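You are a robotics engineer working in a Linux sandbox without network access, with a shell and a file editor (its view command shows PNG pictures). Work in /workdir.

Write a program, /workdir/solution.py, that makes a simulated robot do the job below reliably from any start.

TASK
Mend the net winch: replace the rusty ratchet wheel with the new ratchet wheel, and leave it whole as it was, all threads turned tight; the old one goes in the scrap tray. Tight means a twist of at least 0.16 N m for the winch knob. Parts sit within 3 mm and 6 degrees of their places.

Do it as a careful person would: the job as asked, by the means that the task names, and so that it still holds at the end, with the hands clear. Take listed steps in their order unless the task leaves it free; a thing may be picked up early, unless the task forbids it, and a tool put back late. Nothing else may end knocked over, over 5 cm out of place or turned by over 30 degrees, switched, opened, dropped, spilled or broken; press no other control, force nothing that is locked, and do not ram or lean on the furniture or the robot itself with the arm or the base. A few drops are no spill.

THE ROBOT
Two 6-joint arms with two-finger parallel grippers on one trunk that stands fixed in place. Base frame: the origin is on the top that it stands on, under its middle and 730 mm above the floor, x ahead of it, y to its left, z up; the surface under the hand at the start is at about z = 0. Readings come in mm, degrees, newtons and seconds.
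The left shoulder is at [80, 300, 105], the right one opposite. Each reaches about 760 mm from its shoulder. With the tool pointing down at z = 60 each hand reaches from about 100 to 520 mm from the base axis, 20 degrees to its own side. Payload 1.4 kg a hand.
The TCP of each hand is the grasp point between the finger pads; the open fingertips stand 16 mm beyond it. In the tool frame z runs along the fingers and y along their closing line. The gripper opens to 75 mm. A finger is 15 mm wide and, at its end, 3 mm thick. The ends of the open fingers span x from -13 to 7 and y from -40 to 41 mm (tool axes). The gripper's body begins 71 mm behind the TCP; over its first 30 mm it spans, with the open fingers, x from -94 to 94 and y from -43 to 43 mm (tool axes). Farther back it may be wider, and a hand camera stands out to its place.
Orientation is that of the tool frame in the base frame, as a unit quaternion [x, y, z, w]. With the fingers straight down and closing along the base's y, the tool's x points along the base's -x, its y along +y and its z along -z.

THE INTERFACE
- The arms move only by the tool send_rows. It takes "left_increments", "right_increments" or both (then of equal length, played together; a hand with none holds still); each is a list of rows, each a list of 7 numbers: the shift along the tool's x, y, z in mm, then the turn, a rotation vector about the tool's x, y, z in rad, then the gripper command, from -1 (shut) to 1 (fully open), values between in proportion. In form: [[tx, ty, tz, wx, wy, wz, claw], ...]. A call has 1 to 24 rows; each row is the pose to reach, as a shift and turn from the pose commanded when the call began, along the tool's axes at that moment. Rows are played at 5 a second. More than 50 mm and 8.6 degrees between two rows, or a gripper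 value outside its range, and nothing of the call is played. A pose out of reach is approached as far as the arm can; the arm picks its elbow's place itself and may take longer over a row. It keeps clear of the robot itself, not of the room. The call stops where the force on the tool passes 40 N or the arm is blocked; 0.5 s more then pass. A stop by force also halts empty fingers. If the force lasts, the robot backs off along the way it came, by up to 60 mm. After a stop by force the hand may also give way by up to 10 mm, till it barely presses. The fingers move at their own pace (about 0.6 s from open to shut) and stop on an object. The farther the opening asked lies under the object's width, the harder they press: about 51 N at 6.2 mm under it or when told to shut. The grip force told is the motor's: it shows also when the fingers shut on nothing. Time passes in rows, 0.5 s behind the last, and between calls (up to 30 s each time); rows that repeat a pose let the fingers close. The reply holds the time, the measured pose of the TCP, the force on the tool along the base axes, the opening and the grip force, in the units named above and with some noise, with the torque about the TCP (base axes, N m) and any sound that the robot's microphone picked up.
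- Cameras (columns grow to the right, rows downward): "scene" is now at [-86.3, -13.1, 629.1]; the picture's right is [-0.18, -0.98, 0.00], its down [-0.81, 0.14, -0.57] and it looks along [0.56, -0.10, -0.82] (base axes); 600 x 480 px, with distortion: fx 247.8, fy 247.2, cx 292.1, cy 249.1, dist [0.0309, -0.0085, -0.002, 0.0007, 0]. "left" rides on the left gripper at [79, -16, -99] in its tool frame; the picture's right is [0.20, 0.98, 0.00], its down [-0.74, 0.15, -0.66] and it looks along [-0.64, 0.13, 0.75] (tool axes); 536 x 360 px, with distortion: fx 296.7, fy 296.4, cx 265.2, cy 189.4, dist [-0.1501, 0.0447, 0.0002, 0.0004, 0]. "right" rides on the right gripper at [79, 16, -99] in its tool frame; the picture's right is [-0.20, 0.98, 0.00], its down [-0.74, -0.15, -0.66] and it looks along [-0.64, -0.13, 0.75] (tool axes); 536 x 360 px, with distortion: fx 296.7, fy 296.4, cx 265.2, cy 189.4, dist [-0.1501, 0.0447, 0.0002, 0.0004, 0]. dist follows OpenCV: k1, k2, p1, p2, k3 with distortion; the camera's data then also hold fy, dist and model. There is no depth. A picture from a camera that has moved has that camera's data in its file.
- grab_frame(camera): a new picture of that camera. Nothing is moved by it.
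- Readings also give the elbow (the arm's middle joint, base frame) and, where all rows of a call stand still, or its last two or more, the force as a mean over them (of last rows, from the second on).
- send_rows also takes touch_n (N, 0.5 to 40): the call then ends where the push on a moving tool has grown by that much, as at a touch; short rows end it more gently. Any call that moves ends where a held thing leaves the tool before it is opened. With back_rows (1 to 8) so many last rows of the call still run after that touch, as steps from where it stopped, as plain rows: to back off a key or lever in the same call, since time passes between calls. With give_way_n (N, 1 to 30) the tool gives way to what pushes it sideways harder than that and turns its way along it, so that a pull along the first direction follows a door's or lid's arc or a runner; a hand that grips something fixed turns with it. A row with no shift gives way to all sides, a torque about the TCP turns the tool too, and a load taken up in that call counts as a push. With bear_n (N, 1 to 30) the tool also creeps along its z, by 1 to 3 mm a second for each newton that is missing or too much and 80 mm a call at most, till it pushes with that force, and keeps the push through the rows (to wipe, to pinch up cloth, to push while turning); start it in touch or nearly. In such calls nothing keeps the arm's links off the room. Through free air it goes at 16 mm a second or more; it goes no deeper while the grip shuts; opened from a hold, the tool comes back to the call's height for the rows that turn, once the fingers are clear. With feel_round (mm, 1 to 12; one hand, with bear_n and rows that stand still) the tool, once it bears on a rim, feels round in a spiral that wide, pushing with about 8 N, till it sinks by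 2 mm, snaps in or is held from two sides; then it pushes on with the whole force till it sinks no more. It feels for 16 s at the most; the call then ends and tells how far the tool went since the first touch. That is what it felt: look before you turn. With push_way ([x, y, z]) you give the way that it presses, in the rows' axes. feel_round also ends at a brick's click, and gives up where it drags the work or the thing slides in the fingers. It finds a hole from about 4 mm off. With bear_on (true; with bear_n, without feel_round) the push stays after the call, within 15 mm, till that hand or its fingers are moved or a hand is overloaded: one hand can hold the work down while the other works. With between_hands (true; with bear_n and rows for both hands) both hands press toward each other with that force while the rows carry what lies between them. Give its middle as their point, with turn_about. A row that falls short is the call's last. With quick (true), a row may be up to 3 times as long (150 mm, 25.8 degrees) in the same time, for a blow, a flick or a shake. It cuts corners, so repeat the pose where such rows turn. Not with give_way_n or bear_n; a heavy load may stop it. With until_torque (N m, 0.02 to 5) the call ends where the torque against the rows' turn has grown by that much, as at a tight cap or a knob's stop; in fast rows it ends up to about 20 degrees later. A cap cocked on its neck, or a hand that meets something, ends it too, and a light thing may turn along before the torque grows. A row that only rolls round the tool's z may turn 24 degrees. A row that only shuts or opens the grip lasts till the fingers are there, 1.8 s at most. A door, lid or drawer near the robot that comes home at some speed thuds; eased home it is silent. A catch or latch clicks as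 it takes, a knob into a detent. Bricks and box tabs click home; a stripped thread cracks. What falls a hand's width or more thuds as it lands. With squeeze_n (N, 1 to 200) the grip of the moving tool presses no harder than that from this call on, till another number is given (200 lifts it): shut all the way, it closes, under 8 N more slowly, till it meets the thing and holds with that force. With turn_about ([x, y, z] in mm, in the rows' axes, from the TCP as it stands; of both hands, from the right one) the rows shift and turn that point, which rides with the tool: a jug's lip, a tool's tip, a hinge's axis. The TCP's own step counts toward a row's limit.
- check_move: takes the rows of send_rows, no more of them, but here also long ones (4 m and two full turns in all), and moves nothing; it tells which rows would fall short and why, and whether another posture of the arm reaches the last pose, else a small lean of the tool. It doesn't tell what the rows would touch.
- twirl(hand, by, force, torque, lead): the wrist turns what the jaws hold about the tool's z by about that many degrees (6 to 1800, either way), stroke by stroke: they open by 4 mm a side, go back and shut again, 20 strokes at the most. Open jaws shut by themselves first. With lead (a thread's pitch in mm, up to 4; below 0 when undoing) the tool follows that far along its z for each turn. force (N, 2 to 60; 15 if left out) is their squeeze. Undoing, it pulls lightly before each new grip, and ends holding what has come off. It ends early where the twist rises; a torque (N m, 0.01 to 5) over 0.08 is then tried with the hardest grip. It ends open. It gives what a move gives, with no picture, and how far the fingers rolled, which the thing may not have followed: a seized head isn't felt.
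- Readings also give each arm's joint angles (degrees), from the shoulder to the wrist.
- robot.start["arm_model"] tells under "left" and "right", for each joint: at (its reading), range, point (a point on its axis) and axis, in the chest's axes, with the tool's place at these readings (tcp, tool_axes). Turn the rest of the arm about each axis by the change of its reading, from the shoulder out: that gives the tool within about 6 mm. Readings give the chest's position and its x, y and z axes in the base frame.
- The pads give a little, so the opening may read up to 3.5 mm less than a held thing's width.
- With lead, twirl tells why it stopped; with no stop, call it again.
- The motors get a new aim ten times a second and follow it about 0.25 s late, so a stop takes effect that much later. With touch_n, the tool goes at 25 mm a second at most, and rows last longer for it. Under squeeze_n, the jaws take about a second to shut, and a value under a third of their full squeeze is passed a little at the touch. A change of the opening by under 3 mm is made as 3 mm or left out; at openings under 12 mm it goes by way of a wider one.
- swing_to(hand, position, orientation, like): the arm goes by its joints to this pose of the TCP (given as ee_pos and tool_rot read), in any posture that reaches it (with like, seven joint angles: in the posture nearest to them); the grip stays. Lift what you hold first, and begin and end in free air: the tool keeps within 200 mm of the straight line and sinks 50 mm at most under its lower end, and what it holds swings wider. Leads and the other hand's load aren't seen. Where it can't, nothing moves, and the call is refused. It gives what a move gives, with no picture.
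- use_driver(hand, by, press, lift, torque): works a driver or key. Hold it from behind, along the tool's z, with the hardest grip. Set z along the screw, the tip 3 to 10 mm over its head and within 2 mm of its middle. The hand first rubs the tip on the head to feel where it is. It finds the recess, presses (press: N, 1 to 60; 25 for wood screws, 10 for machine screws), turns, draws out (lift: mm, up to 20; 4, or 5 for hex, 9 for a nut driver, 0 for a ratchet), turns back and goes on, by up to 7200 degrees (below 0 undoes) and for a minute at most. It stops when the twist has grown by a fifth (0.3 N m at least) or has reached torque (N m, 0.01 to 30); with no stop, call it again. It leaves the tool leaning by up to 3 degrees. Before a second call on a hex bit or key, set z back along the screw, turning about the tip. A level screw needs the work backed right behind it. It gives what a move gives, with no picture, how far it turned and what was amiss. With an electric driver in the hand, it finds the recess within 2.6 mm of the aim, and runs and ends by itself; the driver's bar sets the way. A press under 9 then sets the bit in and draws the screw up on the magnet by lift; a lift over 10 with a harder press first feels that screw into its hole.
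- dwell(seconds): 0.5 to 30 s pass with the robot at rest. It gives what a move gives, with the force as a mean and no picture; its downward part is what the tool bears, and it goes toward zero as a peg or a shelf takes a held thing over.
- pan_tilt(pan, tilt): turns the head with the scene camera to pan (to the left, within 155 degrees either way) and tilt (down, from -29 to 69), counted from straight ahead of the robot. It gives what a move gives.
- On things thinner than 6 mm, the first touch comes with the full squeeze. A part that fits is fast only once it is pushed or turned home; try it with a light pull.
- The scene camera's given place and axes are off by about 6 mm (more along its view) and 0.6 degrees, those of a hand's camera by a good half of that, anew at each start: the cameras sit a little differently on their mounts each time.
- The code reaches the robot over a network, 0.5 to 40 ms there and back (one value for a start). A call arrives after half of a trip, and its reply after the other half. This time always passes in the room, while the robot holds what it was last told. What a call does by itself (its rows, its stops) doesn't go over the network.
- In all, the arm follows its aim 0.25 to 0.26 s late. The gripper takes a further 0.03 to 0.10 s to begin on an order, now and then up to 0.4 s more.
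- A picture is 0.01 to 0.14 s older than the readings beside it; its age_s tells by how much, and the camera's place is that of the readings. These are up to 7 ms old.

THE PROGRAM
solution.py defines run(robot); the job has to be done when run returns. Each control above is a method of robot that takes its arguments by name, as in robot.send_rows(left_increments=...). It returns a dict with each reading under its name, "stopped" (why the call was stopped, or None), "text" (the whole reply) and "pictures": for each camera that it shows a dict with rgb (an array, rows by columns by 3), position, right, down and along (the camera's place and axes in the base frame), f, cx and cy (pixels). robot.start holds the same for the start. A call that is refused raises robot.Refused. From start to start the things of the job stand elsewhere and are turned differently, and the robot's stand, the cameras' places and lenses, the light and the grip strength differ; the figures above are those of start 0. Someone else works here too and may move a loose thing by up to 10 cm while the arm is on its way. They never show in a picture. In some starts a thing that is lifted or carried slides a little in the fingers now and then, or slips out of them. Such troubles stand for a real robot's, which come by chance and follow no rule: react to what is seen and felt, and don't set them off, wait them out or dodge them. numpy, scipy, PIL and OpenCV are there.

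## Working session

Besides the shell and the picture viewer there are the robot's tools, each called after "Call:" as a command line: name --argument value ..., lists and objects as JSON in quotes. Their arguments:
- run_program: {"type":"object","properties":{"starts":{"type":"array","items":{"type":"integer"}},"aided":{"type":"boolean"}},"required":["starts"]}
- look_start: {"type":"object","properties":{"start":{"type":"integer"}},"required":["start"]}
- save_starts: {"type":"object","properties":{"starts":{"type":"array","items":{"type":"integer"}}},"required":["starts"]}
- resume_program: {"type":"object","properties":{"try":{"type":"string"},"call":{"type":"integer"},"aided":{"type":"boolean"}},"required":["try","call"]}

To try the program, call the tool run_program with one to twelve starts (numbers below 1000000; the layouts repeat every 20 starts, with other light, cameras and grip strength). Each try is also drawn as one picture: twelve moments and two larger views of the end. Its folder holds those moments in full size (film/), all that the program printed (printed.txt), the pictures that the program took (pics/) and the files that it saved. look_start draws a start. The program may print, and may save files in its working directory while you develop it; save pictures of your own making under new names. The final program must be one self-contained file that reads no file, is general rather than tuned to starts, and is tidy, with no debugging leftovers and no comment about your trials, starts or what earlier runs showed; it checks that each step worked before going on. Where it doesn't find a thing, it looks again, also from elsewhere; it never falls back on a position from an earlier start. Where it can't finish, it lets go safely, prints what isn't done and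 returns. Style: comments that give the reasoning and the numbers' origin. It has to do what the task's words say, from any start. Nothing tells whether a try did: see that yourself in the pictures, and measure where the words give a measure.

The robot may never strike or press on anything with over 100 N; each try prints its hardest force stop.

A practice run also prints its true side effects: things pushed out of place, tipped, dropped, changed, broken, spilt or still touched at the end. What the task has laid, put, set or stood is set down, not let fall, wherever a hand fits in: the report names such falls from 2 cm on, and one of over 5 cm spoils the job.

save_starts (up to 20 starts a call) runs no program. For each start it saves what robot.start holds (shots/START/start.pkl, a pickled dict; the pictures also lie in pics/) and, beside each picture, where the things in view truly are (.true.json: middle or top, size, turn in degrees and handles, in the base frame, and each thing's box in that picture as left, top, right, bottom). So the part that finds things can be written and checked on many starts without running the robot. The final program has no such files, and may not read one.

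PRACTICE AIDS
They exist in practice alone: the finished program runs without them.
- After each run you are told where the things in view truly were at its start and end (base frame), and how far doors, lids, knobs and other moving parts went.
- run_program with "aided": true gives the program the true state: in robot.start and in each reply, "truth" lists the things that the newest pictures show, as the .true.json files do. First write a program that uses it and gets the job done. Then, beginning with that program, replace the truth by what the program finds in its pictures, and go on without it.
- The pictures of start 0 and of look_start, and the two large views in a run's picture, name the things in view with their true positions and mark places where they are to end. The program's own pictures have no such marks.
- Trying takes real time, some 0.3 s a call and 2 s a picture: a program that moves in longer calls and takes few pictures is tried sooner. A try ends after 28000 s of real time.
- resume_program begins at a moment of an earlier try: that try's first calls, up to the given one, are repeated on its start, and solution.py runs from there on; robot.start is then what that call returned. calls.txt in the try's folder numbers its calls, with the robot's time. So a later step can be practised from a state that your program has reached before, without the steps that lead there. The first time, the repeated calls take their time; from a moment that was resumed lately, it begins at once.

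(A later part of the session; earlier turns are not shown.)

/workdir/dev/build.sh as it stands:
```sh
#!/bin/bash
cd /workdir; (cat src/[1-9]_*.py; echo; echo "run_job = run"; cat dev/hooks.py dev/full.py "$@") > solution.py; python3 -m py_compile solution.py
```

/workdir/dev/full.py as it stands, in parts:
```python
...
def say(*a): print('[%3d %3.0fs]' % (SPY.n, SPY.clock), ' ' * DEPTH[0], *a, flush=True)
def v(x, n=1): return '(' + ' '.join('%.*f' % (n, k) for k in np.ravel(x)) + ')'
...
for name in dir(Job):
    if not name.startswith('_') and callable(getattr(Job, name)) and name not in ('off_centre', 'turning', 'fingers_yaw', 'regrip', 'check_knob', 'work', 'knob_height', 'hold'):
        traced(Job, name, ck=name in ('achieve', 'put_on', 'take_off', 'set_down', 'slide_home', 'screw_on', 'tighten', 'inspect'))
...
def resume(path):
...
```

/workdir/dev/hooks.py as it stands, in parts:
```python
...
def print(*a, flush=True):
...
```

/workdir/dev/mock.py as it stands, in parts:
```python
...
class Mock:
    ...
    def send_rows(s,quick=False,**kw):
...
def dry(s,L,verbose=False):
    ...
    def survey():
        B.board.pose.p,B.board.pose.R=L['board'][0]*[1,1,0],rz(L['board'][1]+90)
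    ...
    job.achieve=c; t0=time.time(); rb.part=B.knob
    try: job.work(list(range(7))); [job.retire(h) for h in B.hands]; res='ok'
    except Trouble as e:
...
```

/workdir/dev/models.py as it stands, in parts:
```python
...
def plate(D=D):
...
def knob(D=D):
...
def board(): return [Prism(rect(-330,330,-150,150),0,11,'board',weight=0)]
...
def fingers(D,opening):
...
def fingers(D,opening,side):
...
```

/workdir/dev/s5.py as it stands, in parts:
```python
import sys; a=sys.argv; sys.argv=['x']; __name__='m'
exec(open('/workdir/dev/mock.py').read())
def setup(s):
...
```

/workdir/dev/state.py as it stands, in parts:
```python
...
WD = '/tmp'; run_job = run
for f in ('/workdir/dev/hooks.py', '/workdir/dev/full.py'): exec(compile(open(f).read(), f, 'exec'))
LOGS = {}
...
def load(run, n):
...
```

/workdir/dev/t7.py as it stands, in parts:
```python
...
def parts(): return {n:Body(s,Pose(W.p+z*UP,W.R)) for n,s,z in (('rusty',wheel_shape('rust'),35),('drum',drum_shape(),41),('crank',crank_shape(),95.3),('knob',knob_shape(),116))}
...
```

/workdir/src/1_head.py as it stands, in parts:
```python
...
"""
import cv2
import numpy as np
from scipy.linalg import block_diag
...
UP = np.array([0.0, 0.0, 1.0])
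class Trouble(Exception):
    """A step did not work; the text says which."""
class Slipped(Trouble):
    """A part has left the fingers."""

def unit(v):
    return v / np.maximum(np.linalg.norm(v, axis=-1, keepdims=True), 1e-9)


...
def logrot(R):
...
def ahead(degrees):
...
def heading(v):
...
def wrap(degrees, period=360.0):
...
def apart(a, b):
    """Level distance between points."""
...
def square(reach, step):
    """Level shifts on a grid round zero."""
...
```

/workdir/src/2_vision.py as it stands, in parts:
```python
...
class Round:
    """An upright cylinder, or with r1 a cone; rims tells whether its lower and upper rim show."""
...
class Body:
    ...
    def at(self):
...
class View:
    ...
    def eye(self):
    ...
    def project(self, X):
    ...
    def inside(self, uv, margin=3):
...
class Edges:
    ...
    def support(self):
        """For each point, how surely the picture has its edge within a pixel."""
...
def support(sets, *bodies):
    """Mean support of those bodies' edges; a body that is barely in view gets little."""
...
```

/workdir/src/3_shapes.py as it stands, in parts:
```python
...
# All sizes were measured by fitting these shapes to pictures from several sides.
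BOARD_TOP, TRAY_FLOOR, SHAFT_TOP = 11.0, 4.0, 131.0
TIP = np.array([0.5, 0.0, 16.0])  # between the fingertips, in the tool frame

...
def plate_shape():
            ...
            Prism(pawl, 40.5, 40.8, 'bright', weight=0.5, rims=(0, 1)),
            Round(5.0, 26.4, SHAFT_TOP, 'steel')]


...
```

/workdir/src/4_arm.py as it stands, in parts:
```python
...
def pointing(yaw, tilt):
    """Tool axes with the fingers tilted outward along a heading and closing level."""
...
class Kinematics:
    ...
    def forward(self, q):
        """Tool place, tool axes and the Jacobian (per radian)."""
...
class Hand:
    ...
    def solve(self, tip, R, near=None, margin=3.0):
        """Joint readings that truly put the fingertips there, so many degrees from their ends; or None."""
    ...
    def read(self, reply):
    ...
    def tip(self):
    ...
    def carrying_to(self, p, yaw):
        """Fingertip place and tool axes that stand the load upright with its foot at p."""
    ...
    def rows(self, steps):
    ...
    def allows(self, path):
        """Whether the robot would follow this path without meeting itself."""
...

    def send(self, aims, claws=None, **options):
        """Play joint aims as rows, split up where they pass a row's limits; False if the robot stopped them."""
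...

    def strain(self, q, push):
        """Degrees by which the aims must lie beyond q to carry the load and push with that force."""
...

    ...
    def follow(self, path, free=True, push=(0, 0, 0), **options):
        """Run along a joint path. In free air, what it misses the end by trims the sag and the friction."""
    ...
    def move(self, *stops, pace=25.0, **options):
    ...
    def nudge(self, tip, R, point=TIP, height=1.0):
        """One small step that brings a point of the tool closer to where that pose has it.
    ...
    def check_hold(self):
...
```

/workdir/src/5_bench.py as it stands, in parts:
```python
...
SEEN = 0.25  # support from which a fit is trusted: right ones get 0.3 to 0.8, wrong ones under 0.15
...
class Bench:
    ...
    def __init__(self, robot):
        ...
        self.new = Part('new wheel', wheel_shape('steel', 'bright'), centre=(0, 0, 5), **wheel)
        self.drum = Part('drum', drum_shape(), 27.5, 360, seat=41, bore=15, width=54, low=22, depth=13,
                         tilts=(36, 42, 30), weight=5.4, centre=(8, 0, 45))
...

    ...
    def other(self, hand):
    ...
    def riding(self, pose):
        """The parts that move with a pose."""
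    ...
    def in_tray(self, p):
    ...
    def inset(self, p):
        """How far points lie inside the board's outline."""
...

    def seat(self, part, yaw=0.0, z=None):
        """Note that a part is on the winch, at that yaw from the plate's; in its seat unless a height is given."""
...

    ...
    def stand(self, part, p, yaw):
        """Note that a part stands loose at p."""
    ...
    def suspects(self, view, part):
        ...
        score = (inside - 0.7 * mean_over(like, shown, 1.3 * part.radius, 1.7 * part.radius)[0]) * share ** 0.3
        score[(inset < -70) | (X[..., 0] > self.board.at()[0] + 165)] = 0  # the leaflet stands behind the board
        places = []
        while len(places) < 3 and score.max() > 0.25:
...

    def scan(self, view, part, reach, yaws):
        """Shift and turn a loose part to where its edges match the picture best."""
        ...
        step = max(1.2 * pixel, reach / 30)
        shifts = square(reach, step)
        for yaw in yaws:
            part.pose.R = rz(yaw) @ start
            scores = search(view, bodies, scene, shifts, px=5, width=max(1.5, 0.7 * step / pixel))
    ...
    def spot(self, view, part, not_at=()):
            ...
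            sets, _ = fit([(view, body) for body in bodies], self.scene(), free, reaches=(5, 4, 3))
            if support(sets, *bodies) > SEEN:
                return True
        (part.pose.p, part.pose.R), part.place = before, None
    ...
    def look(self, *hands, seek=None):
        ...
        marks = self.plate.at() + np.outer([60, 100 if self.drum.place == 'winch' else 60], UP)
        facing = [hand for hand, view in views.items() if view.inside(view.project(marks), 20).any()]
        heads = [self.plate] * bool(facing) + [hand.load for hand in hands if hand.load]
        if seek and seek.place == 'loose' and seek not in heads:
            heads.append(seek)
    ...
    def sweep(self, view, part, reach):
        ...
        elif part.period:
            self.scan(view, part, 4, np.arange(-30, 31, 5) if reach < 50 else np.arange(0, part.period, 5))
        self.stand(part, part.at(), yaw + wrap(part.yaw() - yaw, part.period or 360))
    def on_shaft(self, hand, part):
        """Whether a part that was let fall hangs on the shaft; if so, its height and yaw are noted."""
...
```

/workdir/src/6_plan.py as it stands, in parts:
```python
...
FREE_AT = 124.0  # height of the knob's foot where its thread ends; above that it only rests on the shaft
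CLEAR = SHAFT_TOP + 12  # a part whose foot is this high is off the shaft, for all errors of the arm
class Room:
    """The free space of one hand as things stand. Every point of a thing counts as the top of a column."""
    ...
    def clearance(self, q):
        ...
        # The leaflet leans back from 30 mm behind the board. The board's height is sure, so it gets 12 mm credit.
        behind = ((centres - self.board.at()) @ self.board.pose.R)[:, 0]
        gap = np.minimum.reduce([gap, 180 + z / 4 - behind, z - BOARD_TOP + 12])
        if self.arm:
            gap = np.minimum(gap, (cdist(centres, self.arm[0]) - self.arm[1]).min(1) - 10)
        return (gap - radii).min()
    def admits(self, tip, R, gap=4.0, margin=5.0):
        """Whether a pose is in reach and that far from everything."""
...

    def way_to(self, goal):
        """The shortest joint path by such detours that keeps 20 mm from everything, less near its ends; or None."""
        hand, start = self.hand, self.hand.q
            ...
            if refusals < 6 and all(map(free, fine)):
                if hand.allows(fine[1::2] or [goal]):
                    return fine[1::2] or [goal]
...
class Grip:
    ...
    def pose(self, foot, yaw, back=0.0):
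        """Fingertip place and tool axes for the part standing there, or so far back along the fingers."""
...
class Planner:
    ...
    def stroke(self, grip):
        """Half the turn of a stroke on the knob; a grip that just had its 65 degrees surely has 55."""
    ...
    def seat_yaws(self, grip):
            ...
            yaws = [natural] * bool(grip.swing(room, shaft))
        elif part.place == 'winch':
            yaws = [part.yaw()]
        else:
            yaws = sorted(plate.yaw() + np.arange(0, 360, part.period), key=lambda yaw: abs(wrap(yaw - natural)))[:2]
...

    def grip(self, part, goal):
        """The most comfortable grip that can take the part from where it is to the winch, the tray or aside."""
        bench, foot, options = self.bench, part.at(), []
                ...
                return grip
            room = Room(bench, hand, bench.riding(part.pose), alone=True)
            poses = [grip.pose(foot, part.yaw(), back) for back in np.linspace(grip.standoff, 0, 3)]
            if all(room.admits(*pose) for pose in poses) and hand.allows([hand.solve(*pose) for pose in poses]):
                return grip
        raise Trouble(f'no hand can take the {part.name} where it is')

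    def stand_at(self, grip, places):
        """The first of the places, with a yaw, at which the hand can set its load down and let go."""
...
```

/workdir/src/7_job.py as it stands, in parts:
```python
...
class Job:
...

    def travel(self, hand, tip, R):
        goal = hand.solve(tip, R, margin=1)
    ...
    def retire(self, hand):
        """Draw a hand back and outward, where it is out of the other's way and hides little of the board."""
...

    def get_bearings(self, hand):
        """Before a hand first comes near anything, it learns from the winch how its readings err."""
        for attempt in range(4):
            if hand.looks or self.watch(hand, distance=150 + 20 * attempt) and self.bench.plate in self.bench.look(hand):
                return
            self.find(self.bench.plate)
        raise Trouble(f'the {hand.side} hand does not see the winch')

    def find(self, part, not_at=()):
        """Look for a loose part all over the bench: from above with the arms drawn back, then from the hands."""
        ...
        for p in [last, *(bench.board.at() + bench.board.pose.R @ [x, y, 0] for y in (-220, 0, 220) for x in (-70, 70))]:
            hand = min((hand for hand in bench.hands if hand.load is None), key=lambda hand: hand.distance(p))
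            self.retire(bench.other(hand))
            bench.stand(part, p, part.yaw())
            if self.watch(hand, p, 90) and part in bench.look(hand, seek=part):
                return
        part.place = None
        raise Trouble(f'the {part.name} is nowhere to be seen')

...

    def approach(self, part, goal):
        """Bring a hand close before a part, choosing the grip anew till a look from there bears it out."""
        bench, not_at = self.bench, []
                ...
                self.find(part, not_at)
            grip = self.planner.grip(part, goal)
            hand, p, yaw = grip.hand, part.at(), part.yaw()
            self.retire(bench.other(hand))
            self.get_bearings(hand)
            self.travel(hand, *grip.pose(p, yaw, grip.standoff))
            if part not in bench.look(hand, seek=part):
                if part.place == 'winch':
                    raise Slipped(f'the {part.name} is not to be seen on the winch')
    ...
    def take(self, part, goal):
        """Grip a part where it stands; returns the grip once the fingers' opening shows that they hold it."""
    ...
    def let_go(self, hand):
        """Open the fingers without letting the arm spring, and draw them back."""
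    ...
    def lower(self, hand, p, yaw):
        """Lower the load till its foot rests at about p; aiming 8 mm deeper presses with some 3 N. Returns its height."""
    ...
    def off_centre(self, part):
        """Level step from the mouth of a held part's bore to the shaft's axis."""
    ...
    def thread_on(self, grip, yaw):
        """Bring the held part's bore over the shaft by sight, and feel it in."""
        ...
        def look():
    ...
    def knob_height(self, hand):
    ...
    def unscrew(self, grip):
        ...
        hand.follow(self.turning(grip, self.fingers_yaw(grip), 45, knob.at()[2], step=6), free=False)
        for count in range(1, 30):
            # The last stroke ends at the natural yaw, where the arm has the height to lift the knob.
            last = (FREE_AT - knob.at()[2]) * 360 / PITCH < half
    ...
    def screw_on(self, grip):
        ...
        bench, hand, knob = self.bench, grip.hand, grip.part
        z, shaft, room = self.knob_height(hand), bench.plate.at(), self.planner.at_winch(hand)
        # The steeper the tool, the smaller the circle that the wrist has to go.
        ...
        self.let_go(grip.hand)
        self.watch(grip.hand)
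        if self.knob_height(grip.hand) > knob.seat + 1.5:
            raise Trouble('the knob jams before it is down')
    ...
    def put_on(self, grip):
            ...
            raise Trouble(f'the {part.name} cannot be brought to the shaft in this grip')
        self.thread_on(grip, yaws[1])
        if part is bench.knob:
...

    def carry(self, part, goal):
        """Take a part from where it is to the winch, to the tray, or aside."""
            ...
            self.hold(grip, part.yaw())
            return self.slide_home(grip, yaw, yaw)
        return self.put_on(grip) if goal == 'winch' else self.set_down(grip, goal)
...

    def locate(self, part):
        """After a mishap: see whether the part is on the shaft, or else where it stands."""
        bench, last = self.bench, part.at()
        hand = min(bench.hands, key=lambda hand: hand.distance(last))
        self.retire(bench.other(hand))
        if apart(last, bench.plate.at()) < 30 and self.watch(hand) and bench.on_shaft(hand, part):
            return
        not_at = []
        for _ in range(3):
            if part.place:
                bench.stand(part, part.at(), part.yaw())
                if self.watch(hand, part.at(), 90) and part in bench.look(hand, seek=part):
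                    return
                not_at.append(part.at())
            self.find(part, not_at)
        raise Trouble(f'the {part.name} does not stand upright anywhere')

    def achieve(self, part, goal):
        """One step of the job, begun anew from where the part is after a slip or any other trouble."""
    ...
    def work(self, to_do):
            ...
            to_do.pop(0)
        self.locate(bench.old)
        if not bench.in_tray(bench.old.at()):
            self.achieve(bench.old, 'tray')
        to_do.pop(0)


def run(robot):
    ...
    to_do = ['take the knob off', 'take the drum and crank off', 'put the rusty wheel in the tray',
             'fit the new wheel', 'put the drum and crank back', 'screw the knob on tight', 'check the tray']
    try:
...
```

View /workdir/pics/m.png

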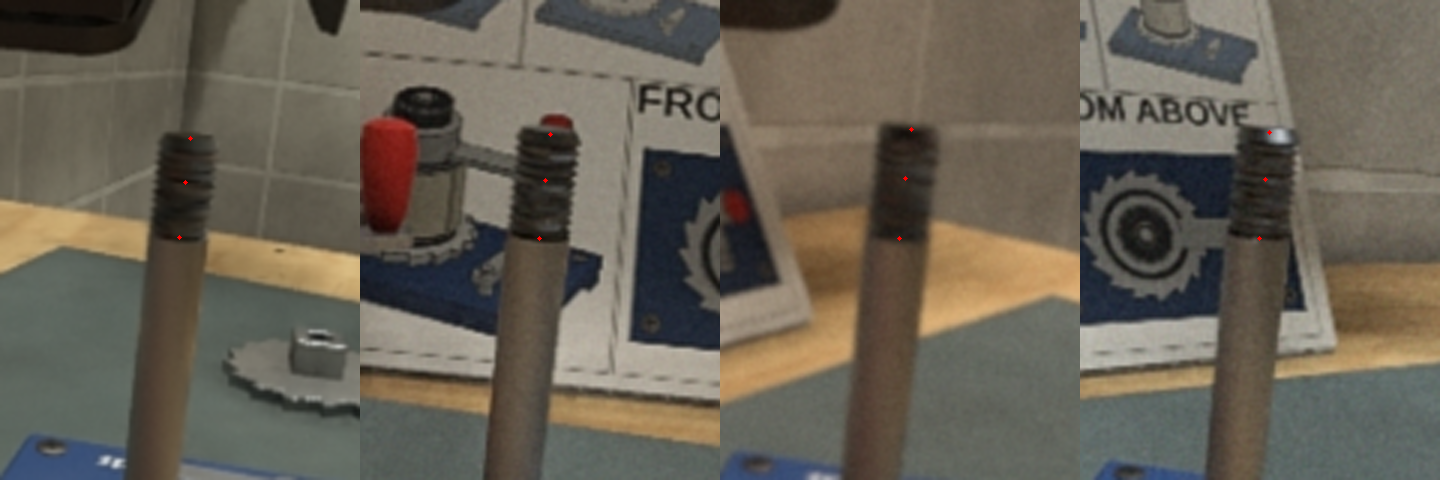

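```bash
cd /workdir; python3 - <<'EOF'
import re
f='src/4_arm.py'; s=open(f).read()
old=s[s.index('    def send(self, aims'):s.index('    def strain(self')]
new='''    def split(self, a, b, limit):
        """The step between two postures, halved till each piece is within that share of a row's limits."""
        (p0, R0, _), (p1, R1, _) = self.kin.forward(a), self.kin.forward(b)
        if max(np.linalg.norm(p1 - p0) / 50, np.degrees(np.linalg.norm(logrot(R0.T @ R1))) / 8.6) < limit:
            return [b]
        return self.split(a, (a + b) / 2, limit) + self.split((a + b) / 2, b, limit)

    def send(self, aims, claws=None, **options):
        """Play joint aims as rows; False if the robot stopped them or fell short."""
        limit, steps, last = 2.97 if options.get('quick') else 0.99, [], self.aim
        for aim, claw in zip(aims, claws or [self.claw] * len(aims)):
            aim = np.clip(aim, self.kin.limits[:, 0] + 0.3, self.kin.limits[:, 1] - 0.3)
            steps += [(q, claw) for q in self.split(last, aim, limit)]
            last = aim
        for first in range(0, len(steps), 24):
            reply = self.robot.send_rows(**self.rows(steps[first:first + 24]), **options)
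            self.aim, self.claw = steps[first:first + 24][-1]
            self.read(reply)
            if reply['stopped'] or any('out of reach' in key for key in reply):
                self.aim, self.way = self.q.copy(), np.zeros(6)
                return False
        return True

'''
s=s.replace(old,new); open(f,'w').write(s)
EOF
cat > dev/x1.py <<'EOF'
def main(robot):
    job, (grip,) = resume(sorted(__import__('glob').glob('/workdir/runs/018_start11/ck_*_put_on.pkl'))[1])
    bench, hand, part = job.bench, grip.hand, grip.part
    h = bench.other(hand); job.retire(h)
    t0, R0 = h.tip(), h.tool.R
    def probe():
        for d in ([90, 0, -60], [0, 0, 0]):
            q = h.solve(t0 + d, R0); h.send([q, q, q])
    def resync():
        last = SPY.log[-1][3]
        r = robot.swing_to(hand=h.side, position=last[h.side + '_ee_pos'], orientation=last[h.side + '_tool_rot'], like=last[h.side + '_joint angles'])
        say(r['text'][:900].replace('\n', ' | '))
        h.aim = h.q.copy(); h.read(r)
        say('after swing', v(h.aim - h.q))
    probe()
    for back in (100, 130, 150, 170):
        q = h.solve(t0 - back * ahead(-25 * h.mirror) - 50 * UP, pointing(-25 * h.mirror, -5), margin=0)
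        say('goal', q)
        if q is not None and not h.send(list(np.linspace(h.q, q, 6)[1:])): break
    resync()
    probe()
    for back in (100, 130, 150, 170):
        q = h.solve(t0 - back * ahead(-25 * h.mirror) - 50 * UP, pointing(-25 * h.mirror, -5), margin=0)
        if q is not None and not h.send(list(np.linspace(h.q, q, 6)[1:])): break
    probe()
    resync()
    probe()
EOF
dev/build.sh dev/x1.py
```

```text
(no output)
```

Call:
resume_program --try "018_start11" --call 133

```text
start 11: the program ran to its end; ended at 227 s after 14 calls; force stops 0; side effects: winch drum is still touched; picture: runs/020_start11/film.png
truly, at the start (base frame, mm): winch plate middle [324.0, -11.0, 71.0], turned -98.0 degrees; new ratchet wheel middle [312.0, -258.0, 21.0], turned 79.0 degrees; strap drum middle [327.0, 9.0, 77.0], turned -98.0 degrees; winch crank middle [322.0, -26.0, 117.0], turned -98.0 degrees; winch knob middle [327.0, 9.0, 122.0], turned -98.0 degrees; rusty ratchet wheel middle [327.0, 9.0, 45.0], turned -98.0 degrees; winch scrap top [302.0, 226.0, 15.0], turned -94.0 degrees; scrap tray middle [302.0, 226.0, 25.0], turned -94.0 degrees; blue lead middle [383.0, 520.0, 3.0]; blue plug middle [213.0, 504.0, 7.0], turned 90.0 degrees; winch repair board middle [334.0, -22.0, 5.0], turned -94.0 degrees; yellow lead middle [383.0, 580.0, 3.0]; blue plug middle [213.0, 536.0, 7.0], turned 90.0 degrees; yellow plug middle [213.0, 564.0, 7.0], turned 90.0 degrees; winch leaflet middle [627.0, 23.0, 133.0], turned -89.0 degrees; red lead middle [383.0, 640.0, 3.0]
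truly, at the end (base frame, mm): winch plate middle [324.0, -11.0, 71.0], turned -98.0 degrees; new ratchet wheel middle [328.0, 9.0, 45.0], turned 172.0 degrees; strap drum middle [444.0, 124.0, 63.0], turned -47.0 degrees; winch crank middle [469.0, 98.0, 102.0], turned -47.0 degrees; winch knob middle [219.0, 3.0, 18.0], turned 139.0 degrees; rusty ratchet wheel middle [311.0, 222.0, 25.0], turned -106.0 degrees; winch scrap top [302.0, 226.0, 15.0], turned -94.0 degrees; scrap tray middle [302.0, 226.0, 25.0], turned -94.0 degrees; winch repair board middle [334.0, -23.0, 5.0], turned -94.0 degrees; winch leaflet middle [627.0, 23.0, 133.0], turned -89.0 degrees; blue plug middle [213.0, 504.0, 7.0], turned 90.0 degrees
real time 53 s, cpu 0 s, calls 147
```

```bash
cd /workdir; cat runs/020_start11/trace.txt | sed -E 's/ +/ /g' | cut -c1-700
```

```text
[133 0s] retire right
[134 206s] . probe r tip (360.8 -400.7 101.8) aim-q (0.5 0.5 -0.9 -0.6 0.5 0.7) F (-4 0 -2) T (0.08 0.06 0.07) o 74.4 
[135 207s] . probe r tip (280.4 -402.3 162.5) aim-q (-0.3 -0.3 -0.0 0.5 -0.4 -0.5) F (1 -0 -0) T (-0.02 -0.03 -0.07) o 74.4 
[135 207s] goal [-25.16 -16.33 119.63 84.53 89.96 0.53]
[136 209s] . main r tip (193.4 -359.8 114.4) aim-q (-0.1 -0.7 0.9 0.4 0.4 -0.5) F (3 0 2) T (0.05 -0.04 -0.05) o 74.4 
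[136 209s] goal [-25.05 -23.16 124.06 86.95 89.95 0.63]
[137 210s] . main r tip (166.4 -347.1 114.6) aim-q (-0.1 -0.5 0.8 0.6 0.5 -0.5) F (2 1 1) T (-0.03 -0.04 -0.02) o 74.4 
[137 210s] goal None
[137 210s] goal None
[138 211s] clock: 211.2 | left_ee_pos: [442.3, 117.4, 82.0] | left_tool_rot: [0.194, 0.917, -0.103, 0.334] | left_force: [2.3, -1.2, -7.0] | left_wrist_torque: [-0.06, -0.06, -0.06] | left_opening: 54.7 | left_grip_force: 57.3 | left_joint angles: [24.1, 8.5, 0.0, 112.3, 18.5, 86.8, 1.4] | left_elbow: [114.2, 275.9, 366.0] | right_ee_pos: [148.8, -338.9, 129.1] | right_tool_rot: [0.225, 0.972, 0.017, -0.061] | right_force: [-0.4, -0.1, 0.3] | right_wrist_torque: [0.02, 0.0, 0.02] | right_opening: 74.4 | right_grip_force: 0.1 | right_joint angles: [-25.0, -22.5, 0.0, 123.3, 86.4, 89.5, 1.0] | right_elbow: [-12.9, -266.1, 348.9] | chest position: [0.1, -0.0, 105.0] | chest axes: [[1.0, 0.0, -0
[138 211s] after swing (-0.0 -0.1 -0.0 -0.1 -0.0 -0.0)
[139 214s] . probe r tip (360.4 -400.0 100.7) aim-q (0.4 0.6 -1.2 -0.5 0.6 0.6) F (-4 -0 -2) T (0.06 0.07 0.05) o 74.4 
[140 215s] . probe r tip (279.8 -399.9 161.6) aim-q (-0.8 -0.0 -0.4 0.5 -0.5 -0.9) F (0 1 -1) T (-0.06 -0.04 -0.05) o 74.4 
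[141 217s] . main r tip (193.9 -358.0 113.5) aim-q (-0.7 -0.7 0.6 0.6 0.5 -0.9) F (3 -1 1) T (0.02 -0.05 -0.04) o 74.4 
[142 218s] . main r tip (165.6 -346.7 115.4) aim-q (-0.1 -0.1 0.7 0.4 0.5 -0.4) F (2 0 2) T (0.02 -0.05 -0.05) o 74.4 
[143 221s] . probe r tip (360.7 -401.3 102.9) aim-q (0.6 0.7 -0.8 -0.7 0.6 1.0) F (-4 -1 -1) T (0.03 0.00 0.03) o 74.4 
[144 223s] . probe r tip (280.6 -403.3 161.4) aim-q (-0.3 -0.8 0.1 0.4 -0.7 -0.4) F (1 2 -2) T (-0.06 0.00 -0.04) o 74.4 
[145 223s] clock: 223.4 | left_ee_pos: [442.3, 117.4, 82.0] | left_tool_rot: [0.194, 0.917, -0.103, 0.334] | left_force: [2.3, -0.9, -6.8] | left_wrist_torque: [0.0, -0.04, -0.05] | left_opening: 54.7 | left_grip_force: 56.9 | left_joint angles: [24.1, 8.5, 0.0, 112.3, 18.5, 86.8, 1.4] | left_elbow: [114.2, 275.9, 366.0] | right_ee_pos: [256.0, -393.4, 171.9] | right_tool_rot: [0.224, 0.969, -0.026, 0.102] | right_force: [-0.5, -0.5, -0.1] | right_wrist_torque: [-0.05, -0.03, -0.05] | right_opening: 74.4 | right_grip_force: 0.1 | right_joint angles: [-25.2, -12.4, 0.0, 104.0, 76.4, 90.5, 0.8] | right_elbow: [27.1, -284.0, 363.0] | chest position: [0.1, -0.0, 105.0] | chest axes: [[1.0, 0.0, 
[145 223s] after swing (0.2 -0.1 0.0 -0.0 0.1 0.0)
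[146 225s] . probe r tip (360.5 -400.9 102.1) aim-q (0.4 0.4 -0.7 -0.9 0.2 0.4) F (-3 0 -2) T (0.06 0.05 0.04) o 74.4 
[147 227s] . probe r tip (281.2 -403.7 163.0) aim-q (-0.1 -0.3 0.1 0.7 -0.4 -0.3) F (2 -0 1) T (-0.09 -0.03 -0.03) o 74.4 
real time 53 s, cpu 0 s, calls 147
```

```bash
cd /workdir; cat > dev/moves.py <<'EOF'
import sys, pickle, numpy as np
for run in sys.argv[1:]:
    log = pickle.load(open(f'/workdir/runs/{run}/log.pkl', 'rb')); last = {}
    for n, name, kw, r in log:
        for t in r.get('truth') or []:
            if 'centre' not in t: continue
            c = np.array(t['centre'], float); k = t['name']
            if k in last and 'plug' not in k and 'lead' not in k:
                n0, c0, y0 = last[k]
                tips = [np.array(r[s + '_ee_pos']) for s in ('left', 'right') if s + '_ee_pos' in r]
                if np.linalg.norm((c - c0)[:2]) > 12 and abs(c[2] - c0[2]) < 2 and (not tips or min(np.linalg.norm(c - p) for p in tips) > 70):
                    print(run, k, 'calls', n0, n, 'clock', r.get('clock'), c0, y0, '->', c, t['yaw'], 'tips', tips)
            last[k] = n, c, t.get('yaw')
    T = {t['name']: t for t in log[0][3]['truth']}
    print(run, 'board', T['winch repair board']['centre'], {k: T[k]['centre'] for k in T if 'lead' in k})
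EOF
python3 dev/moves.py 017_start{1,2,3,4} 018_start{5,6,7,8,10,11,12,13,14,15,18,19} 2>&1 | cut -c1-260
```

```text
017_start1 board [288.0, -125.0, 5.0] {'blue lead': [333.0, 370.0, 3.0], 'yellow lead': [333.0, 430.0, 3.0], 'red lead': [333.0, 490.0, 3.0]}
017_start2 new ratchet wheel calls 84 85 clock 159.8 [ 310. -226.   21.] -132.0 -> [ 338. -234.   21.] -135.0 tips [array([266.1, 389.2, 171.7]), array([ 278.3, -230.5,  101.3])]
017_start2 new ratchet wheel calls 85 86 clock None [ 338. -234.   21.] -135.0 -> [ 355. -239.   21.] -137.0 tips []
017_start2 new ratchet wheel calls 86 87 clock None [ 355. -239.   21.] -137.0 -> [ 402. -254.   21.] -139.0 tips []
017_start2 board [337.0, 19.0, 5.0] {'blue lead': [383.0, 520.0, 3.0], 'yellow lead': [383.0, 580.0, 3.0], 'red lead': [383.0, 640.0, 3.0]}
017_start3 board [335.0, -28.0, 5.0] {'blue lead': [383.0, 470.0, 3.0], 'yellow lead': [383.0, 530.0, 3.0], 'red lead': [383.0, 590.0, 3.0]}
017_start4 board [334.0, 11.0, 5.0] {'blue lead': [383.0, 520.0, 3.0], 'yellow lead': [383.0, 580.0, 3.0], 'red lead': [383.0, 640.0, 3.0]}
018_start5 board [335.0, -39.0, 5.0] {'blue lead': [383.0, 520.0, 3.0], 'yellow lead': [383.0, 580.0, 3.0], 'red lead': [383.0, 640.0, 3.0]}
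018_start6 board [338.0, -19.0, 5.0] {'blue lead': [383.0, 520.0, 3.0], 'yellow lead': [383.0, 580.0, 3.0], 'red lead': [383.0, 640.0, 3.0]}
018_start7 board [314.0, -3.0, 5.0] {'blue lead': [383.0, 520.0, 3.0], 'yellow lead': [383.0, 580.0, 3.0], 'red lead': [383.0, 640.0, 3.0]}
018_start8 board [338.0, -75.0, 5.0] {'blue lead': [383.0, 420.0, 3.0], 'yellow lead': [383.0, 480.0, 3.0], 'red lead': [383.0, 540.0, 3.0]}
018_start10 board [331.0, -22.0, 5.0] {'blue lead': [383.0, 470.0, 3.0], 'yellow lead': [383.0, 530.0, 3.0], 'red lead': [383.0, 590.0, 3.0]}
018_start11 winch knob calls 213 214 clock 234.1 [218. -10.  18.] 140.0 -> [215. -74.  18.] 141.0 tips [array([199. , -17.6,  56.3]), array([ 255.1, -393.1,  168.2])]
018_start11 board [334.0, -22.0, 5.0] {'blue lead': [383.0, 520.0, 3.0], 'yellow lead': [383.0, 580.0, 3.0], 'red lead': [383.0, 640.0, 3.0]}
018_start12 board [287.0, -90.0, 5.0] {'blue lead': [333.0, 420.0, 3.0], 'yellow lead': [333.0, 480.0, 3.0], 'red lead': [333.0, 540.0, 3.0]}
018_start13 board [336.0, 15.0, 5.0] {'blue lead': [383.0, 520.0, 3.0], 'yellow lead': [383.0, 580.0, 3.0], 'red lead': [383.0, 640.0, 3.0]}
018_start14 board [335.0, -186.0, 5.0] {'blue lead': [383.0, 320.0, 3.0], 'yellow lead': [383.0, 380.0, 3.0], 'red lead': [383.0, 440.0, 3.0]}
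018_start15 board [287.0, -83.0, 5.0] {'blue lead': [333.0, 420.0, 3.0], 'yellow lead': [333.0, 480.0, 3.0], 'red lead': [333.0, 540.0, 3.0]}
018_start18 board [328.0, 0.0, 5.0] {'blue lead': [383.0, 520.0, 3.0], 'yellow lead': [383.0, 580.0, 3.0], 'red lead': [383.0, 640.0, 3.0]}
018_start19 board [338.0, -83.0, 5.0] {'blue lead': [383.0, 420.0, 3.0], 'yellow lead': [383.0, 480.0, 3.0], 'red lead': [383.0, 540.0, 3.0]}
```

```bash
cd /workdir; python3 - <<'EOF'
def edit(f, *pairs):
    s = open(f).read()
    for old, new in pairs:
        if isinstance(old, tuple):
            a = s.index(old[0]); b = s.index(old[1], a + 1); s = s[:a] + new + s[b:]
        else:
            assert s.count(old) == 1, (f, old, s.count(old)); s = s.replace(old, new)
    open(f, 'w').write(s)
open('dev/edit.py', 'w').write('''def edit(f, *pairs):
    s = open(f).read()
    for old, new in pairs:
        if isinstance(old, tuple):
            assert s.count(old[0]) == 1, (f, old, s.count(old[0]))
            a = s.index(old[0]); b = s.index(old[1], a + 1); s = s[:a] + new + s[b:]
        else:
            assert s.count(old) == 1, (f, old, s.count(old)); s = s.replace(old, new)
    open(f, 'w').write(s)
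''')
edit('src/1_head.py', ('''def unit(v):''', '''class NoWay(Trouble):
    """A hand cannot get to a pose; it has not moved."""


def unit(v):'''))
edit('src/4_arm.py',
 ('''            reply = self.robot.send_rows(**self.rows(steps[first:first + 24]), **options)
''', '''            reply = self.robot.send_rows(**self.rows(steps[first:first + 24]), **options)
'''),
 ('''                self.aim, self.way = self.q.copy(), np.zeros(6)
                return False
        return True
''', '''                self.anchor()
                return False
        return True

    def anchor(self):
        """Rows count from the commanded pose, which a call that ends early leaves unknown: command one outright."""
        self.aim, self.way = self.q + self.strain(self.q, (0, 0, 0)), np.zeros(6)
        p, R, _ = self.kin.forward(self.aim)
        try:
            self.read(self.robot.swing_to(hand=self.side, position=p.tolist(), like=np.insert(self.aim, 2, 0).tolist(),
                                          orientation=Rotation.from_matrix(R).as_quat().tolist()))
        except self.robot.Refused:
            self.aim = self.q.copy()
'''))
edit('src/3_shapes.py', ('''Round(5.0, 26.4, SHAFT_TOP, 'steel')]''', '''Round(5.0, 26.4, SHAFT_TOP, 'steel')]'''))
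edit('src/5_bench.py',
 ('seat=41, bore=15,', 'seat=41, bore=17,'),
 ('''    def seat(self, part, yaw=0.0, z=None):''', '''    def in_reach(self, p):
        """Whether points lie on the board or close by. Behind it stands a leaflet with pictures of the parts."""
        return (self.inset(p) > -70) & (p[..., 0] < self.board.at()[0] + 165)

    def seat(self, part, yaw=0.0, z=None):'''),
 ('''        score[(inset < -70) | (X[..., 0] > self.board.at()[0] + 165)] = 0  # the leaflet stands behind the board
''', '''        score[~self.in_reach(X)] = 0
'''),
 ('''            if support(sets, *bodies) > SEEN:
                return True''', '''            if support(sets, *bodies) > SEEN and self.in_reach(part.at()):
                return True'''),
 ('''        shifts = square(reach, step)
        for yaw in yaws:''', '''        shifts = square(reach, step)
        shifts = shifts[self.in_reach(part.at() + shifts) | (np.abs(shifts).sum(1) == 0)]
        for yaw in yaws:'''),
 ('''        facing = [hand for hand, view in views.items() if view.inside(view.project(marks), 20).any()]
''', '''        facing = [hand for hand, view in views.items() if view.inside(view.project(marks), 20).any()
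                  and np.linalg.norm(marks[0] - view.eye()) < 340]  # farther off, its edges blur together
'''),
 ('''            self.scan(view, part, 4, np.arange(-30, 31, 5) if reach < 50 else np.arange(0, part.period, 5))''',
  '''            near = reach < 50 or part is self.plate
            self.scan(view, part, 4, np.arange(-30, 31, 5) if near else np.arange(0, part.period, 5))'''))
edit('src/6_plan.py',
 ('''        behind = ((centres - self.board.at()) @ self.board.pose.R)[:, 0]
        gap = np.minimum.reduce([gap, 180 + z / 4 - behind, z - BOARD_TOP + 12])
''', '''        behind = ((centres - self.board.at()) @ self.board.pose.R)[:, 0]
        wall = 650 - np.abs(centres - self.board.at())[:, 1]  # a wall may be that near beside the board's middle
        gap = np.minimum.reduce([gap, 180 + z / 4 - behind, wall, z - BOARD_TOP + 12])
'''),
 ('''    def way_to(self, goal):
        """The shortest joint path by such detours that keeps 20 mm from everything, less near its ends; or None."""''',
  '''    def way_to(self, goal, onward=()):
        """The shortest joint path by such detours that keeps 20 mm from everything, less near its ends; or None.

        The robot must also allow the postures that are to follow.
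        """'''),
 ('''                if hand.allows(fine[1::2] or [goal]):''', '''                if hand.allows([*fine[1::2], goal, *onward]):'''),
 ('''    def grip(self, part, goal):
        """The most comfortable grip that can take the part from where it is to the winch, the tray or aside."""''',
  '''    def grips(self, part, goal):
        """The grips that can take the part from where it is to the winch, the tray or aside; the easiest first."""'''),
 (('''            if part.place == 'winch':
                return grip
''', '''    def stand_at'''), '''            room = Room(bench, hand, bench.riding(part.pose), alone=True)
            if part.place == 'winch' or all(room.admits(*grip.pose(foot, part.yaw(), back))
                                            for back in np.linspace(grip.standoff, 0, 3)):
                yield grip

'''))
edit('src/7_job.py',
 (('''    def travel(self, hand, tip, R):''', '''    def get_bearings'''), '''    def travel(self, hand, tip, R, onward=()):
        """Go round all things to a pose, if the robot allows it and the poses that are to follow."""
        goals = [hand.solve(*pose, margin=1) for pose in ((tip, R), *onward)]
        for _ in range(3):
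            path = None if any(q is None for q in goals) else Room(self.bench, hand).way_to(goals[0], goals[1:])
            if path is None:
                raise NoWay(f'the {hand.side} hand has no free way to {np.round(tip)}')
            arrived = hand.follow(path)
            hand.check_hold()
            if arrived:
                return
        raise Trouble(f'the {hand.side} hand keeps being stopped on its way')

    def travel_to_any(self, hand, poses):
        """Go to the first of the poses that is 25 mm from everything and has a way; False if there is none."""
        room = Room(self.bench, hand)
        for tip, R in poses:
            if room.admits(tip, R, gap=25):
                if np.linalg.norm(hand.tip() - tip) < 15 and np.linalg.norm(logrot(R @ hand.tool.R.T)) < 0.15:
                    return True
                with suppress(NoWay):
                    self.travel(hand, tip, R)
                    return True
        return False

    def retire(self, hand):
        """Draw a hand back and outward, where it is out of the other's way and hides little of the board."""
        foot, yaws = hand.kin.points[0] * [1, 1, 0], hand.mirror * np.array([-25, -12, 0, -40])
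        poses = [(foot + out * ahead(yaw) + 160 * UP, pointing(yaw, 15)) for out in (240, 280) for yaw in yaws]
        if not self.travel_to_any(hand, poses):
            raise Trouble(f'the {hand.side} hand cannot draw back')

    def watch(self, hand, p, distance=150):
        """Bring an empty hand to where its camera sees a point from the side, and across the other's view."""
        other, bearing, options = self.bench.other(hand), hand.bearing(p), []
        across = heading(other.tool.R[:, 1]) if other.load else bearing
        for turn in (0, -20, 20, -40, 40, -60, 60):
            # A steep tool sees the point from 60 mm nearer, which helps close to the shoulder.
            for further, tilt in ((0, 25), (35, 25), (70, 25), (-60, 5)):
                cost = abs(turn) + abs(further) + max(abs(wrap(bearing + turn - across, 180)) - 35, 0) * 2
                tip = p * [1, 1, 0] - (distance + further) * ahead(bearing + turn) + 150 * UP
                if hand.distance(tip) > 140:
                    options.append((cost, (tip, pointing(bearing + turn, tilt))))
        return self.travel_to_any(hand, [pose for _, pose in sorted(options, key=lambda option: option[0])])

    def watcher(self, p, distance):
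        """The nearest empty hand that can watch a point, brought there; or None."""
        for hand in sorted(self.bench.hands, key=lambda hand: hand.distance(p)):
            if hand.load is None:
                self.retire(self.bench.other(hand))
                if self.watch(hand, p, distance):
                    return hand
        return None

'''),
 ('''        for attempt in range(4):
            if hand.looks or self.watch(hand, distance=150 + 20 * attempt) and self.bench.plate in self.bench.look(hand):
                return
            self.find(self.bench.plate)
''', '''        plate = self.bench.plate
        for distance in (150, 170, 130, 190):
            if hand.looks or self.watch(hand, plate.at(), distance) and plate in self.bench.look(hand):
                return
            self.find(plate)
'''),
 ('''            hand = min((hand for hand in bench.hands if hand.load is None), key=lambda hand: hand.distance(p))
            self.retire(bench.other(hand))
            bench.stand(part, p, part.yaw())
            if self.watch(hand, p, 90) and part in bench.look(hand, seek=part):
                return
''', '''            bench.stand(part, p, part.yaw())
            hand = self.watcher(p, 90)
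            if hand and part in bench.look(hand, seek=part):
                return
'''),
 ('''    def approach(self, part, goal):
''', '''    def reach_for(self, part, goal):
        """Bring a hand close before a part, for the best grip that the robot has a way to."""
        for grip in self.planner.grips(part, goal):
            self.retire(self.bench.other(grip.hand))
            self.get_bearings(grip.hand)
            before, there = (grip.pose(part.at(), part.yaw(), back) for back in (grip.standoff, 0))
            with suppress(NoWay):
                self.travel(grip.hand, *before, onward=[there])
                return grip
        raise Trouble(f'no hand can take the {part.name} where it is')

    def approach(self, part, goal):
'''),
 ('''            grip = self.planner.grip(part, goal)
            hand, p, yaw = grip.hand, part.at(), part.yaw()
            self.retire(bench.other(hand))
            self.get_bearings(hand)
            self.travel(hand, *grip.pose(p, yaw, grip.standoff))
            if part not in bench.look(hand, seek=part):''', '''            grip = self.reach_for(part, goal)
            p, yaw = part.at(), part.yaw()
            if part not in bench.look(grip.hand, seek=part):'''),
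 ('''"""Bring a hand close before a part, choosing the grip anew till a look from there bears it out."""''',
  '''"""Reach for a part, choosing the grip anew till a look from close by bears it out."""'''),
 (('''    def locate(self, part):''', '''    def achieve'''), '''    def locate(self, part):
        """After a mishap: see whether the part is on the shaft, or else where it stands."""
        bench, not_at = self.bench, []
        if apart(part.at(), bench.plate.at()) < 30:
            hand = self.watcher(bench.plate.at(), 150)
            if hand and bench.on_shaft(hand, part):
                return
        for _ in range(3):
            if part.place:
                bench.stand(part, part.at(), part.yaw())
                hand = self.watcher(part.at(), 90)
                if hand is None or part in bench.look(hand, seek=part):
                    return
                not_at.append(part.at())
            self.find(part, not_at)
        raise Trouble(f'the {part.name} does not stand upright anywhere')

'''),
 ('''        self.locate(bench.old)
        if not bench.in_tray(bench.old.at()):
            self.achieve(bench.old, 'tray')
        to_do.pop(0)
''', ''),
 (''', 'screw the knob on tight', 'check the tray']''', ''', 'screw the knob on tight']'''),
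 ('''        if part not in bench.look(hand, seek=part):
            raise Slipped(f'the {part.name} does not stand where it was put')''',
  '''        if part not in bench.look(hand, seek=part) or goal == 'tray' and not bench.in_tray(part.at()):
            raise Slipped(f'the {part.name} does not stand where it was put')'''),
 ('''        self.watch(grip.hand)
''', '''        self.watch(grip.hand, bench.plate.at())
'''),
 (('''        z, shaft, room = self.knob_height(hand), bench.plate.at()''', '''        for count in range(1, 30):
            spare'''), '''        z, half = knob.at()[2], self.planner.stroke(grip)
'''),
)
edit('src/1_head.py', ('import cv2\n', 'from contextlib import suppress\n\nimport cv2\n'))
EOF
grep -n "def thread_on" src/7_job.py
```

```text
229:    def thread_on(self, grip, yaw):
```

```bash
cd /workdir; python3 - <<'EOF'
exec(open('dev/edit.py').read())
edit('src/7_job.py',
 (('''    def thread_on(self, grip, yaw):''', '''        hand.check_hold()
        bench.look(hand)
        fitting'''), '''    def thread_on(self, grip, yaw):
        """Bring the held part's bore over the shaft by sight, and feel it in."""
        bench, hand, part = self.bench, grip.hand, grip.part
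        touch = SHAFT_TOP - part.bore
        # The knob only goes as far as its thread; the others may catch again on the shoulder below that.
        deep = FREE_AT + 4 if part is bench.knob else SHOULDER - part.bore - 7

        def pose(z, aside=0.0):
            return hand.carrying_to(bench.plate.at() + z * UP + aside, yaw)

        def look():
            hand.check_hold()
            if not {bench.plate, part} <= bench.look(*eyes):
                raise Trouble(f'the {part.name} and the shaft are not both to be seen')

        def rub():
            """Press lightly and go round in a widening spiral; True once the part sinks."""
            look()
            z = part.at()[2]
            spiral = [pose(z - 8, (0.3 + 0.8 * t) * ahead(360 * t)) for t in np.linspace(0, 3, 37)]
            for first in range(0, 36, 12):
                hand.move(*spiral[first:first + 13], free=False)
                if part.at()[2] < max(z - 3, deep):
                    return True
            return False

        self.travel(hand, *pose(CLEAR + 4))
        other = bench.other(hand)
        eyes = (hand, other) if self.watch(other, bench.plate.at()) else (hand,)
        look()
        for _ in range(6):
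            if np.linalg.norm(self.off_centre(part)) > 3:
                hand.move(pose(max(part.at()[2], touch + 5)), pace=8)
            hand.move(pose(touch + 3), pace=5)
            look()
            for _ in range(4):
                if np.linalg.norm(self.off_centre(part)) > 0.35:
                    hand.nudge(*pose(min(part.at()[2], touch + 3)), part.pose.p + part.bore * part.pose.R[:, 2], 0.4)
            # Steps of 12 mm press with 7 N at the most, too little to tilt the part in the fingers.
            while (z := part.at()[2]) > deep:
                hand.move(pose(z - 12), pace=3, free=False)
                hand.check_hold()
                if part.at()[2] > max(z - 4, deep) and not rub():
                    break
            else:
                return self.retire(other)
            hand.move(pose(touch + 6), free=False)
        raise Trouble(f'the {part.name} does not go on the shaft')

    def slide_home(self, grip, yaw):
        """Run a wheel or the drum down the shaft to its seat."""
        bench, hand, part = self.bench, grip.hand, grip.part
        hand.move(hand.carrying_to(bench.plate.at() + (part.seat + 20) * UP, yaw), pace=8, free=False)
'''),
 (('''        self.thread_on(grip, yaws[1])''', '''    def carry(self'''), '''        yaw, top = yaws
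        self.thread_on(grip, top)
        if part is bench.knob:
            z = self.lower(hand, bench.plate.at() + FREE_AT * UP, top)
            self.let_go(hand)
            bench.seat(part, z=z)
            self.screw_on(self.take(part, 'winch'))  # the best grip for turning need not be the one for fetching
        else:
            self.slide_home(grip, yaw)

'''),
 ('return self.slide_home(grip, yaw, yaw)', 'return self.slide_home(grip, yaw)'))
edit('src/3_shapes.py', ('BOARD_TOP, TRAY_FLOOR, SHAFT_TOP = 11.0, 4.0, 131.0\n', 'BOARD_TOP, TRAY_FLOOR = 11.0, 4.0\nSHOULDER, SHAFT_TOP = 115.0, 131.0  # the shaft is threaded between these heights\n'))
edit('dev/full.py', ("'knob_height', 'hold')", "'knob_height', 'hold', 'travel_to_any')"))
edit('dev/mock.py', ("job.work(list(range(7)))", "job.work(list(range(6)))"))
EOF
time python3 dev/mock.py 2>&1 | cut -c1-260
```

```text
0 ok 305s 137 calls 48 pics cpu 4 (8.9, 46, 'left', 'drum', 'carry>set_do>low>move>follow>') 
     | knob>a R t12 [ 399 -219] 100s | drum>a L t36 [432 162] 19s | rust>t L t27  17s eyes136 | new >w R t27  32s eyes124 | drum>w L t36  33s eyes104 | knob>w R t12  103s
1 ok 300s 134 calls 47 pics cpu 4 (9.0, 34, 'right', 'knob', 'carry>set_do>low>move>follow>') 
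     | knob>a R t12 [ 408 -265] 98s | drum>a L t36 [388  35] 18s | rust>t L t27  16s eyes138 | new >w R t27  32s eyes119 | drum>w L t36  33s eyes101 | knob>w R t12  101s
2 ok 280s 116 calls 48 pics cpu 4 (9.0, 25, 'left', 'knob', 'carry>set_do>low>move>follow>') 
     | knob>a L t12 [217  39] 91s | drum>a L t36 [437 199] 14s | rust>t L t27  17s eyes68 | new >w R t27  32s eyes131 | drum>w L t36  33s eyes93 | knob>w L t12  91s
3 ok 283s 116 calls 48 pics cpu 4 (7.4, 26, 'left', 'knob', 'c>carry>set_do>let_go>relax>') 
     | knob>a L t12 [458  68] 92s | drum>a L t36 [442 169] 14s | rust>t L t27  16s eyes58 | new >w R t27  34s eyes125 | drum>w L t36  33s eyes97 | knob>w L t12  91s
4 ok 291s 135 calls 48 pics cpu 4 (4.6, 81, 'left', 'drum', 'work>c>carry>move>follow>') 
     | knob>a L t12 [452 133] 99s | drum>a L t36 [430 253] 14s | rust>t L t27  15s eyes85 | new >w R t27  32s eyes80 | drum>w L t36  31s eyes99 | knob>w L t12  97s
5 ok 285s 116 calls 48 pics cpu 4 (9.0, 25, 'left', 'knob', 'carry>set_do>low>move>follow>') 
     | knob>a L t12 [413  82] 92s | drum>a L t36 [431 203] 15s | rust>t L t27  16s eyes126 | new >w R t27  34s eyes79 | drum>w L t36  32s eyes107 | knob>w L t12  94s
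6 ok 290s 123 calls 51 pics cpu 4 (7.3, 38, 'left', 'drum', 'carry>set_do>low>move>follow>') 
     | knob>a L t18 [218   1] 99s | drum>a L t36 [438 141] 14s | rust>t L t27  15s eyes84 | new >w R t27  31s eyes117 | drum>w L t36  32s eyes91 | knob>w L t18  96s
7 ok 298s 135 calls 48 pics cpu 4 (6.7, 36, 'left', 'knob', 'c>carry>set_do>let_go>relax>') 
     | knob>a L t12 [438  48] 99s | drum>a L t36 [426 170] 14s | rust>t L t27  17s eyes126 | new >w R t27  34s eyes117 | drum>w L t36  33s eyes107 | knob>w L t12  97s
8 ok 299s 125 calls 51 pics cpu 4 (8.8, 40, 'left', 'drum', 'carry>set_do>low>move>follow>') 
     | knob>a R t24 [ 398 -215] 99s | drum>a L t36 [438 145] 20s | rust>t L t27  15s eyes91 | new >w R t27  30s eyes129 | drum>w L t36  32s eyes87 | knob>w R t24  101s
9 ok 300s 134 calls 47 pics cpu 4 (4.4, 81, 'left', 'drum', 'work>c>carry>move>follow>') 
     | knob>a R t12 [ 398 -205] 98s | drum>a L t36 [418 -45] 18s | rust>t L t27  16s eyes134 | new >w R t27  31s eyes116 | drum>w L t36  34s eyes113 | knob>w R t12  100s
10 ok 295s 135 calls 48 pics cpu 4 (3.7, 36, 'left', 'knob', 'c>carry>set_do>let_go>relax>') 
     | knob>a L t12 [450  20] 99s | drum>a L t36 [428 140] 15s | rust>t L t27  16s eyes128 | new >w R t27  33s eyes134 | drum>w L t36  33s eyes105 | knob>w L t18  97s
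11 ok 289s 120 calls 50 pics cpu 4 (4.0, 28, 'left', 'knob', 'c>carry>set_do>let_go>relax>') 
     | knob>a L t18 [216   6] 96s | drum>a L t36 [445 131] 14s | rust>t L t27  15s eyes130 | new >w R t27  34s eyes123 | drum>w L t36  32s eyes97 | knob>w L t18  95s
12 ok 307s 137 calls 48 pics cpu 4 (9.0, 35, 'right', 'knob', 'carry>set_do>low>move>follow>') 
     | knob>a R t12 [ 367 -130] 100s | drum>a L t36 [387  50] 19s | rust>t L t27  17s eyes121 | new >w R t27  32s eyes117 | drum>w L t36  33s eyes122 | knob>w R t12  103s
13 ok 294s 135 calls 48 pics cpu 4 (9.0, 35, 'left', 'knob', 'carry>set_do>low>move>follow>') 
     | knob>a L t12 [216  -3] 99s | drum>a L t36 [439 173] 14s | rust>t L t27  16s eyes67 | new >w R t27  33s eyes91 | drum>w L t36  31s eyes93 | knob>w L t12  98s
14 ok 289s 129 calls 46 pics cpu 4 (6.2, 75, 'right', 'drum', 'c>carry>take>move>follow>') 
     | knob>a R t12 [ 411 -309] 98s | drum>a R t36 [439 -69] 17s | rust>t R t27  15s eyes96 | new >w R t27  29s eyes65 eyes66 | drum>w R t36  30s eyes97 | knob>w R t12  97s
15 ok 296s 134 calls 47 pics cpu 4 (9.0, 34, 'right', 'knob', 'carry>set_do>low>move>follow>') 
     | knob>a R t12 [ 402 -345] 98s | drum>a L t36 [389  35] 18s | rust>t L t33  16s eyes55 | new >w R t27  31s eyes123 | drum>w L t36  31s eyes91 | knob>w R t12  100s
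16 ok 289s 118 calls 48 pics cpu 4 (8.9, 36, 'left', 'drum', 'carry>set_do>low>move>follow>') 
     | knob>a R t12 [ 405 -179] 92s | drum>a L t36 [441 140] 19s | rust>t L t27  15s eyes134 | new >w R t27  30s eyes127 | drum>w L t36  32s eyes105 | knob>w R t12  97s
17 ok 292s 135 calls 48 pics cpu 4 (8.9, 44, 'left', 'drum', 'carry>set_do>low>move>follow>') 
     | knob>a L t12 [451 102] 99s | drum>a L t36 [437 222] 15s | rust>t L t27  15s eyes128 | new >w R t27  31s eyes123 | drum>w L t36  33s eyes95 | knob>w L t12  97s
18 ok 293s 123 calls 51 pics cpu 4 (8.8, 38, 'left', 'drum', 'carry>set_do>low>move>follow>') 
     | knob>a L t18 [210  28] 99s | drum>a L t36 [441 193] 16s | rust>t L t27  15s eyes75 | new >w R t27  31s eyes118 | drum>w L t30  34s eyes85 | knob>w L t18  97s
19 ok 300s 125 calls 51 pics cpu 4 (6.2, 76, 'left', 'drum', 'work>c>carry>move>follow>') 
     | knob>a R t18 [ 398 -223] 99s | drum>a L t36 [438 137] 20s | rust>t L t27  15s eyes88 | new >w R t27  31s eyes130 | drum>w L t30  32s eyes86 | knob>w R t18  101s
real	1m17.677s
user	1m17.233s
sys	0m0.522s
```

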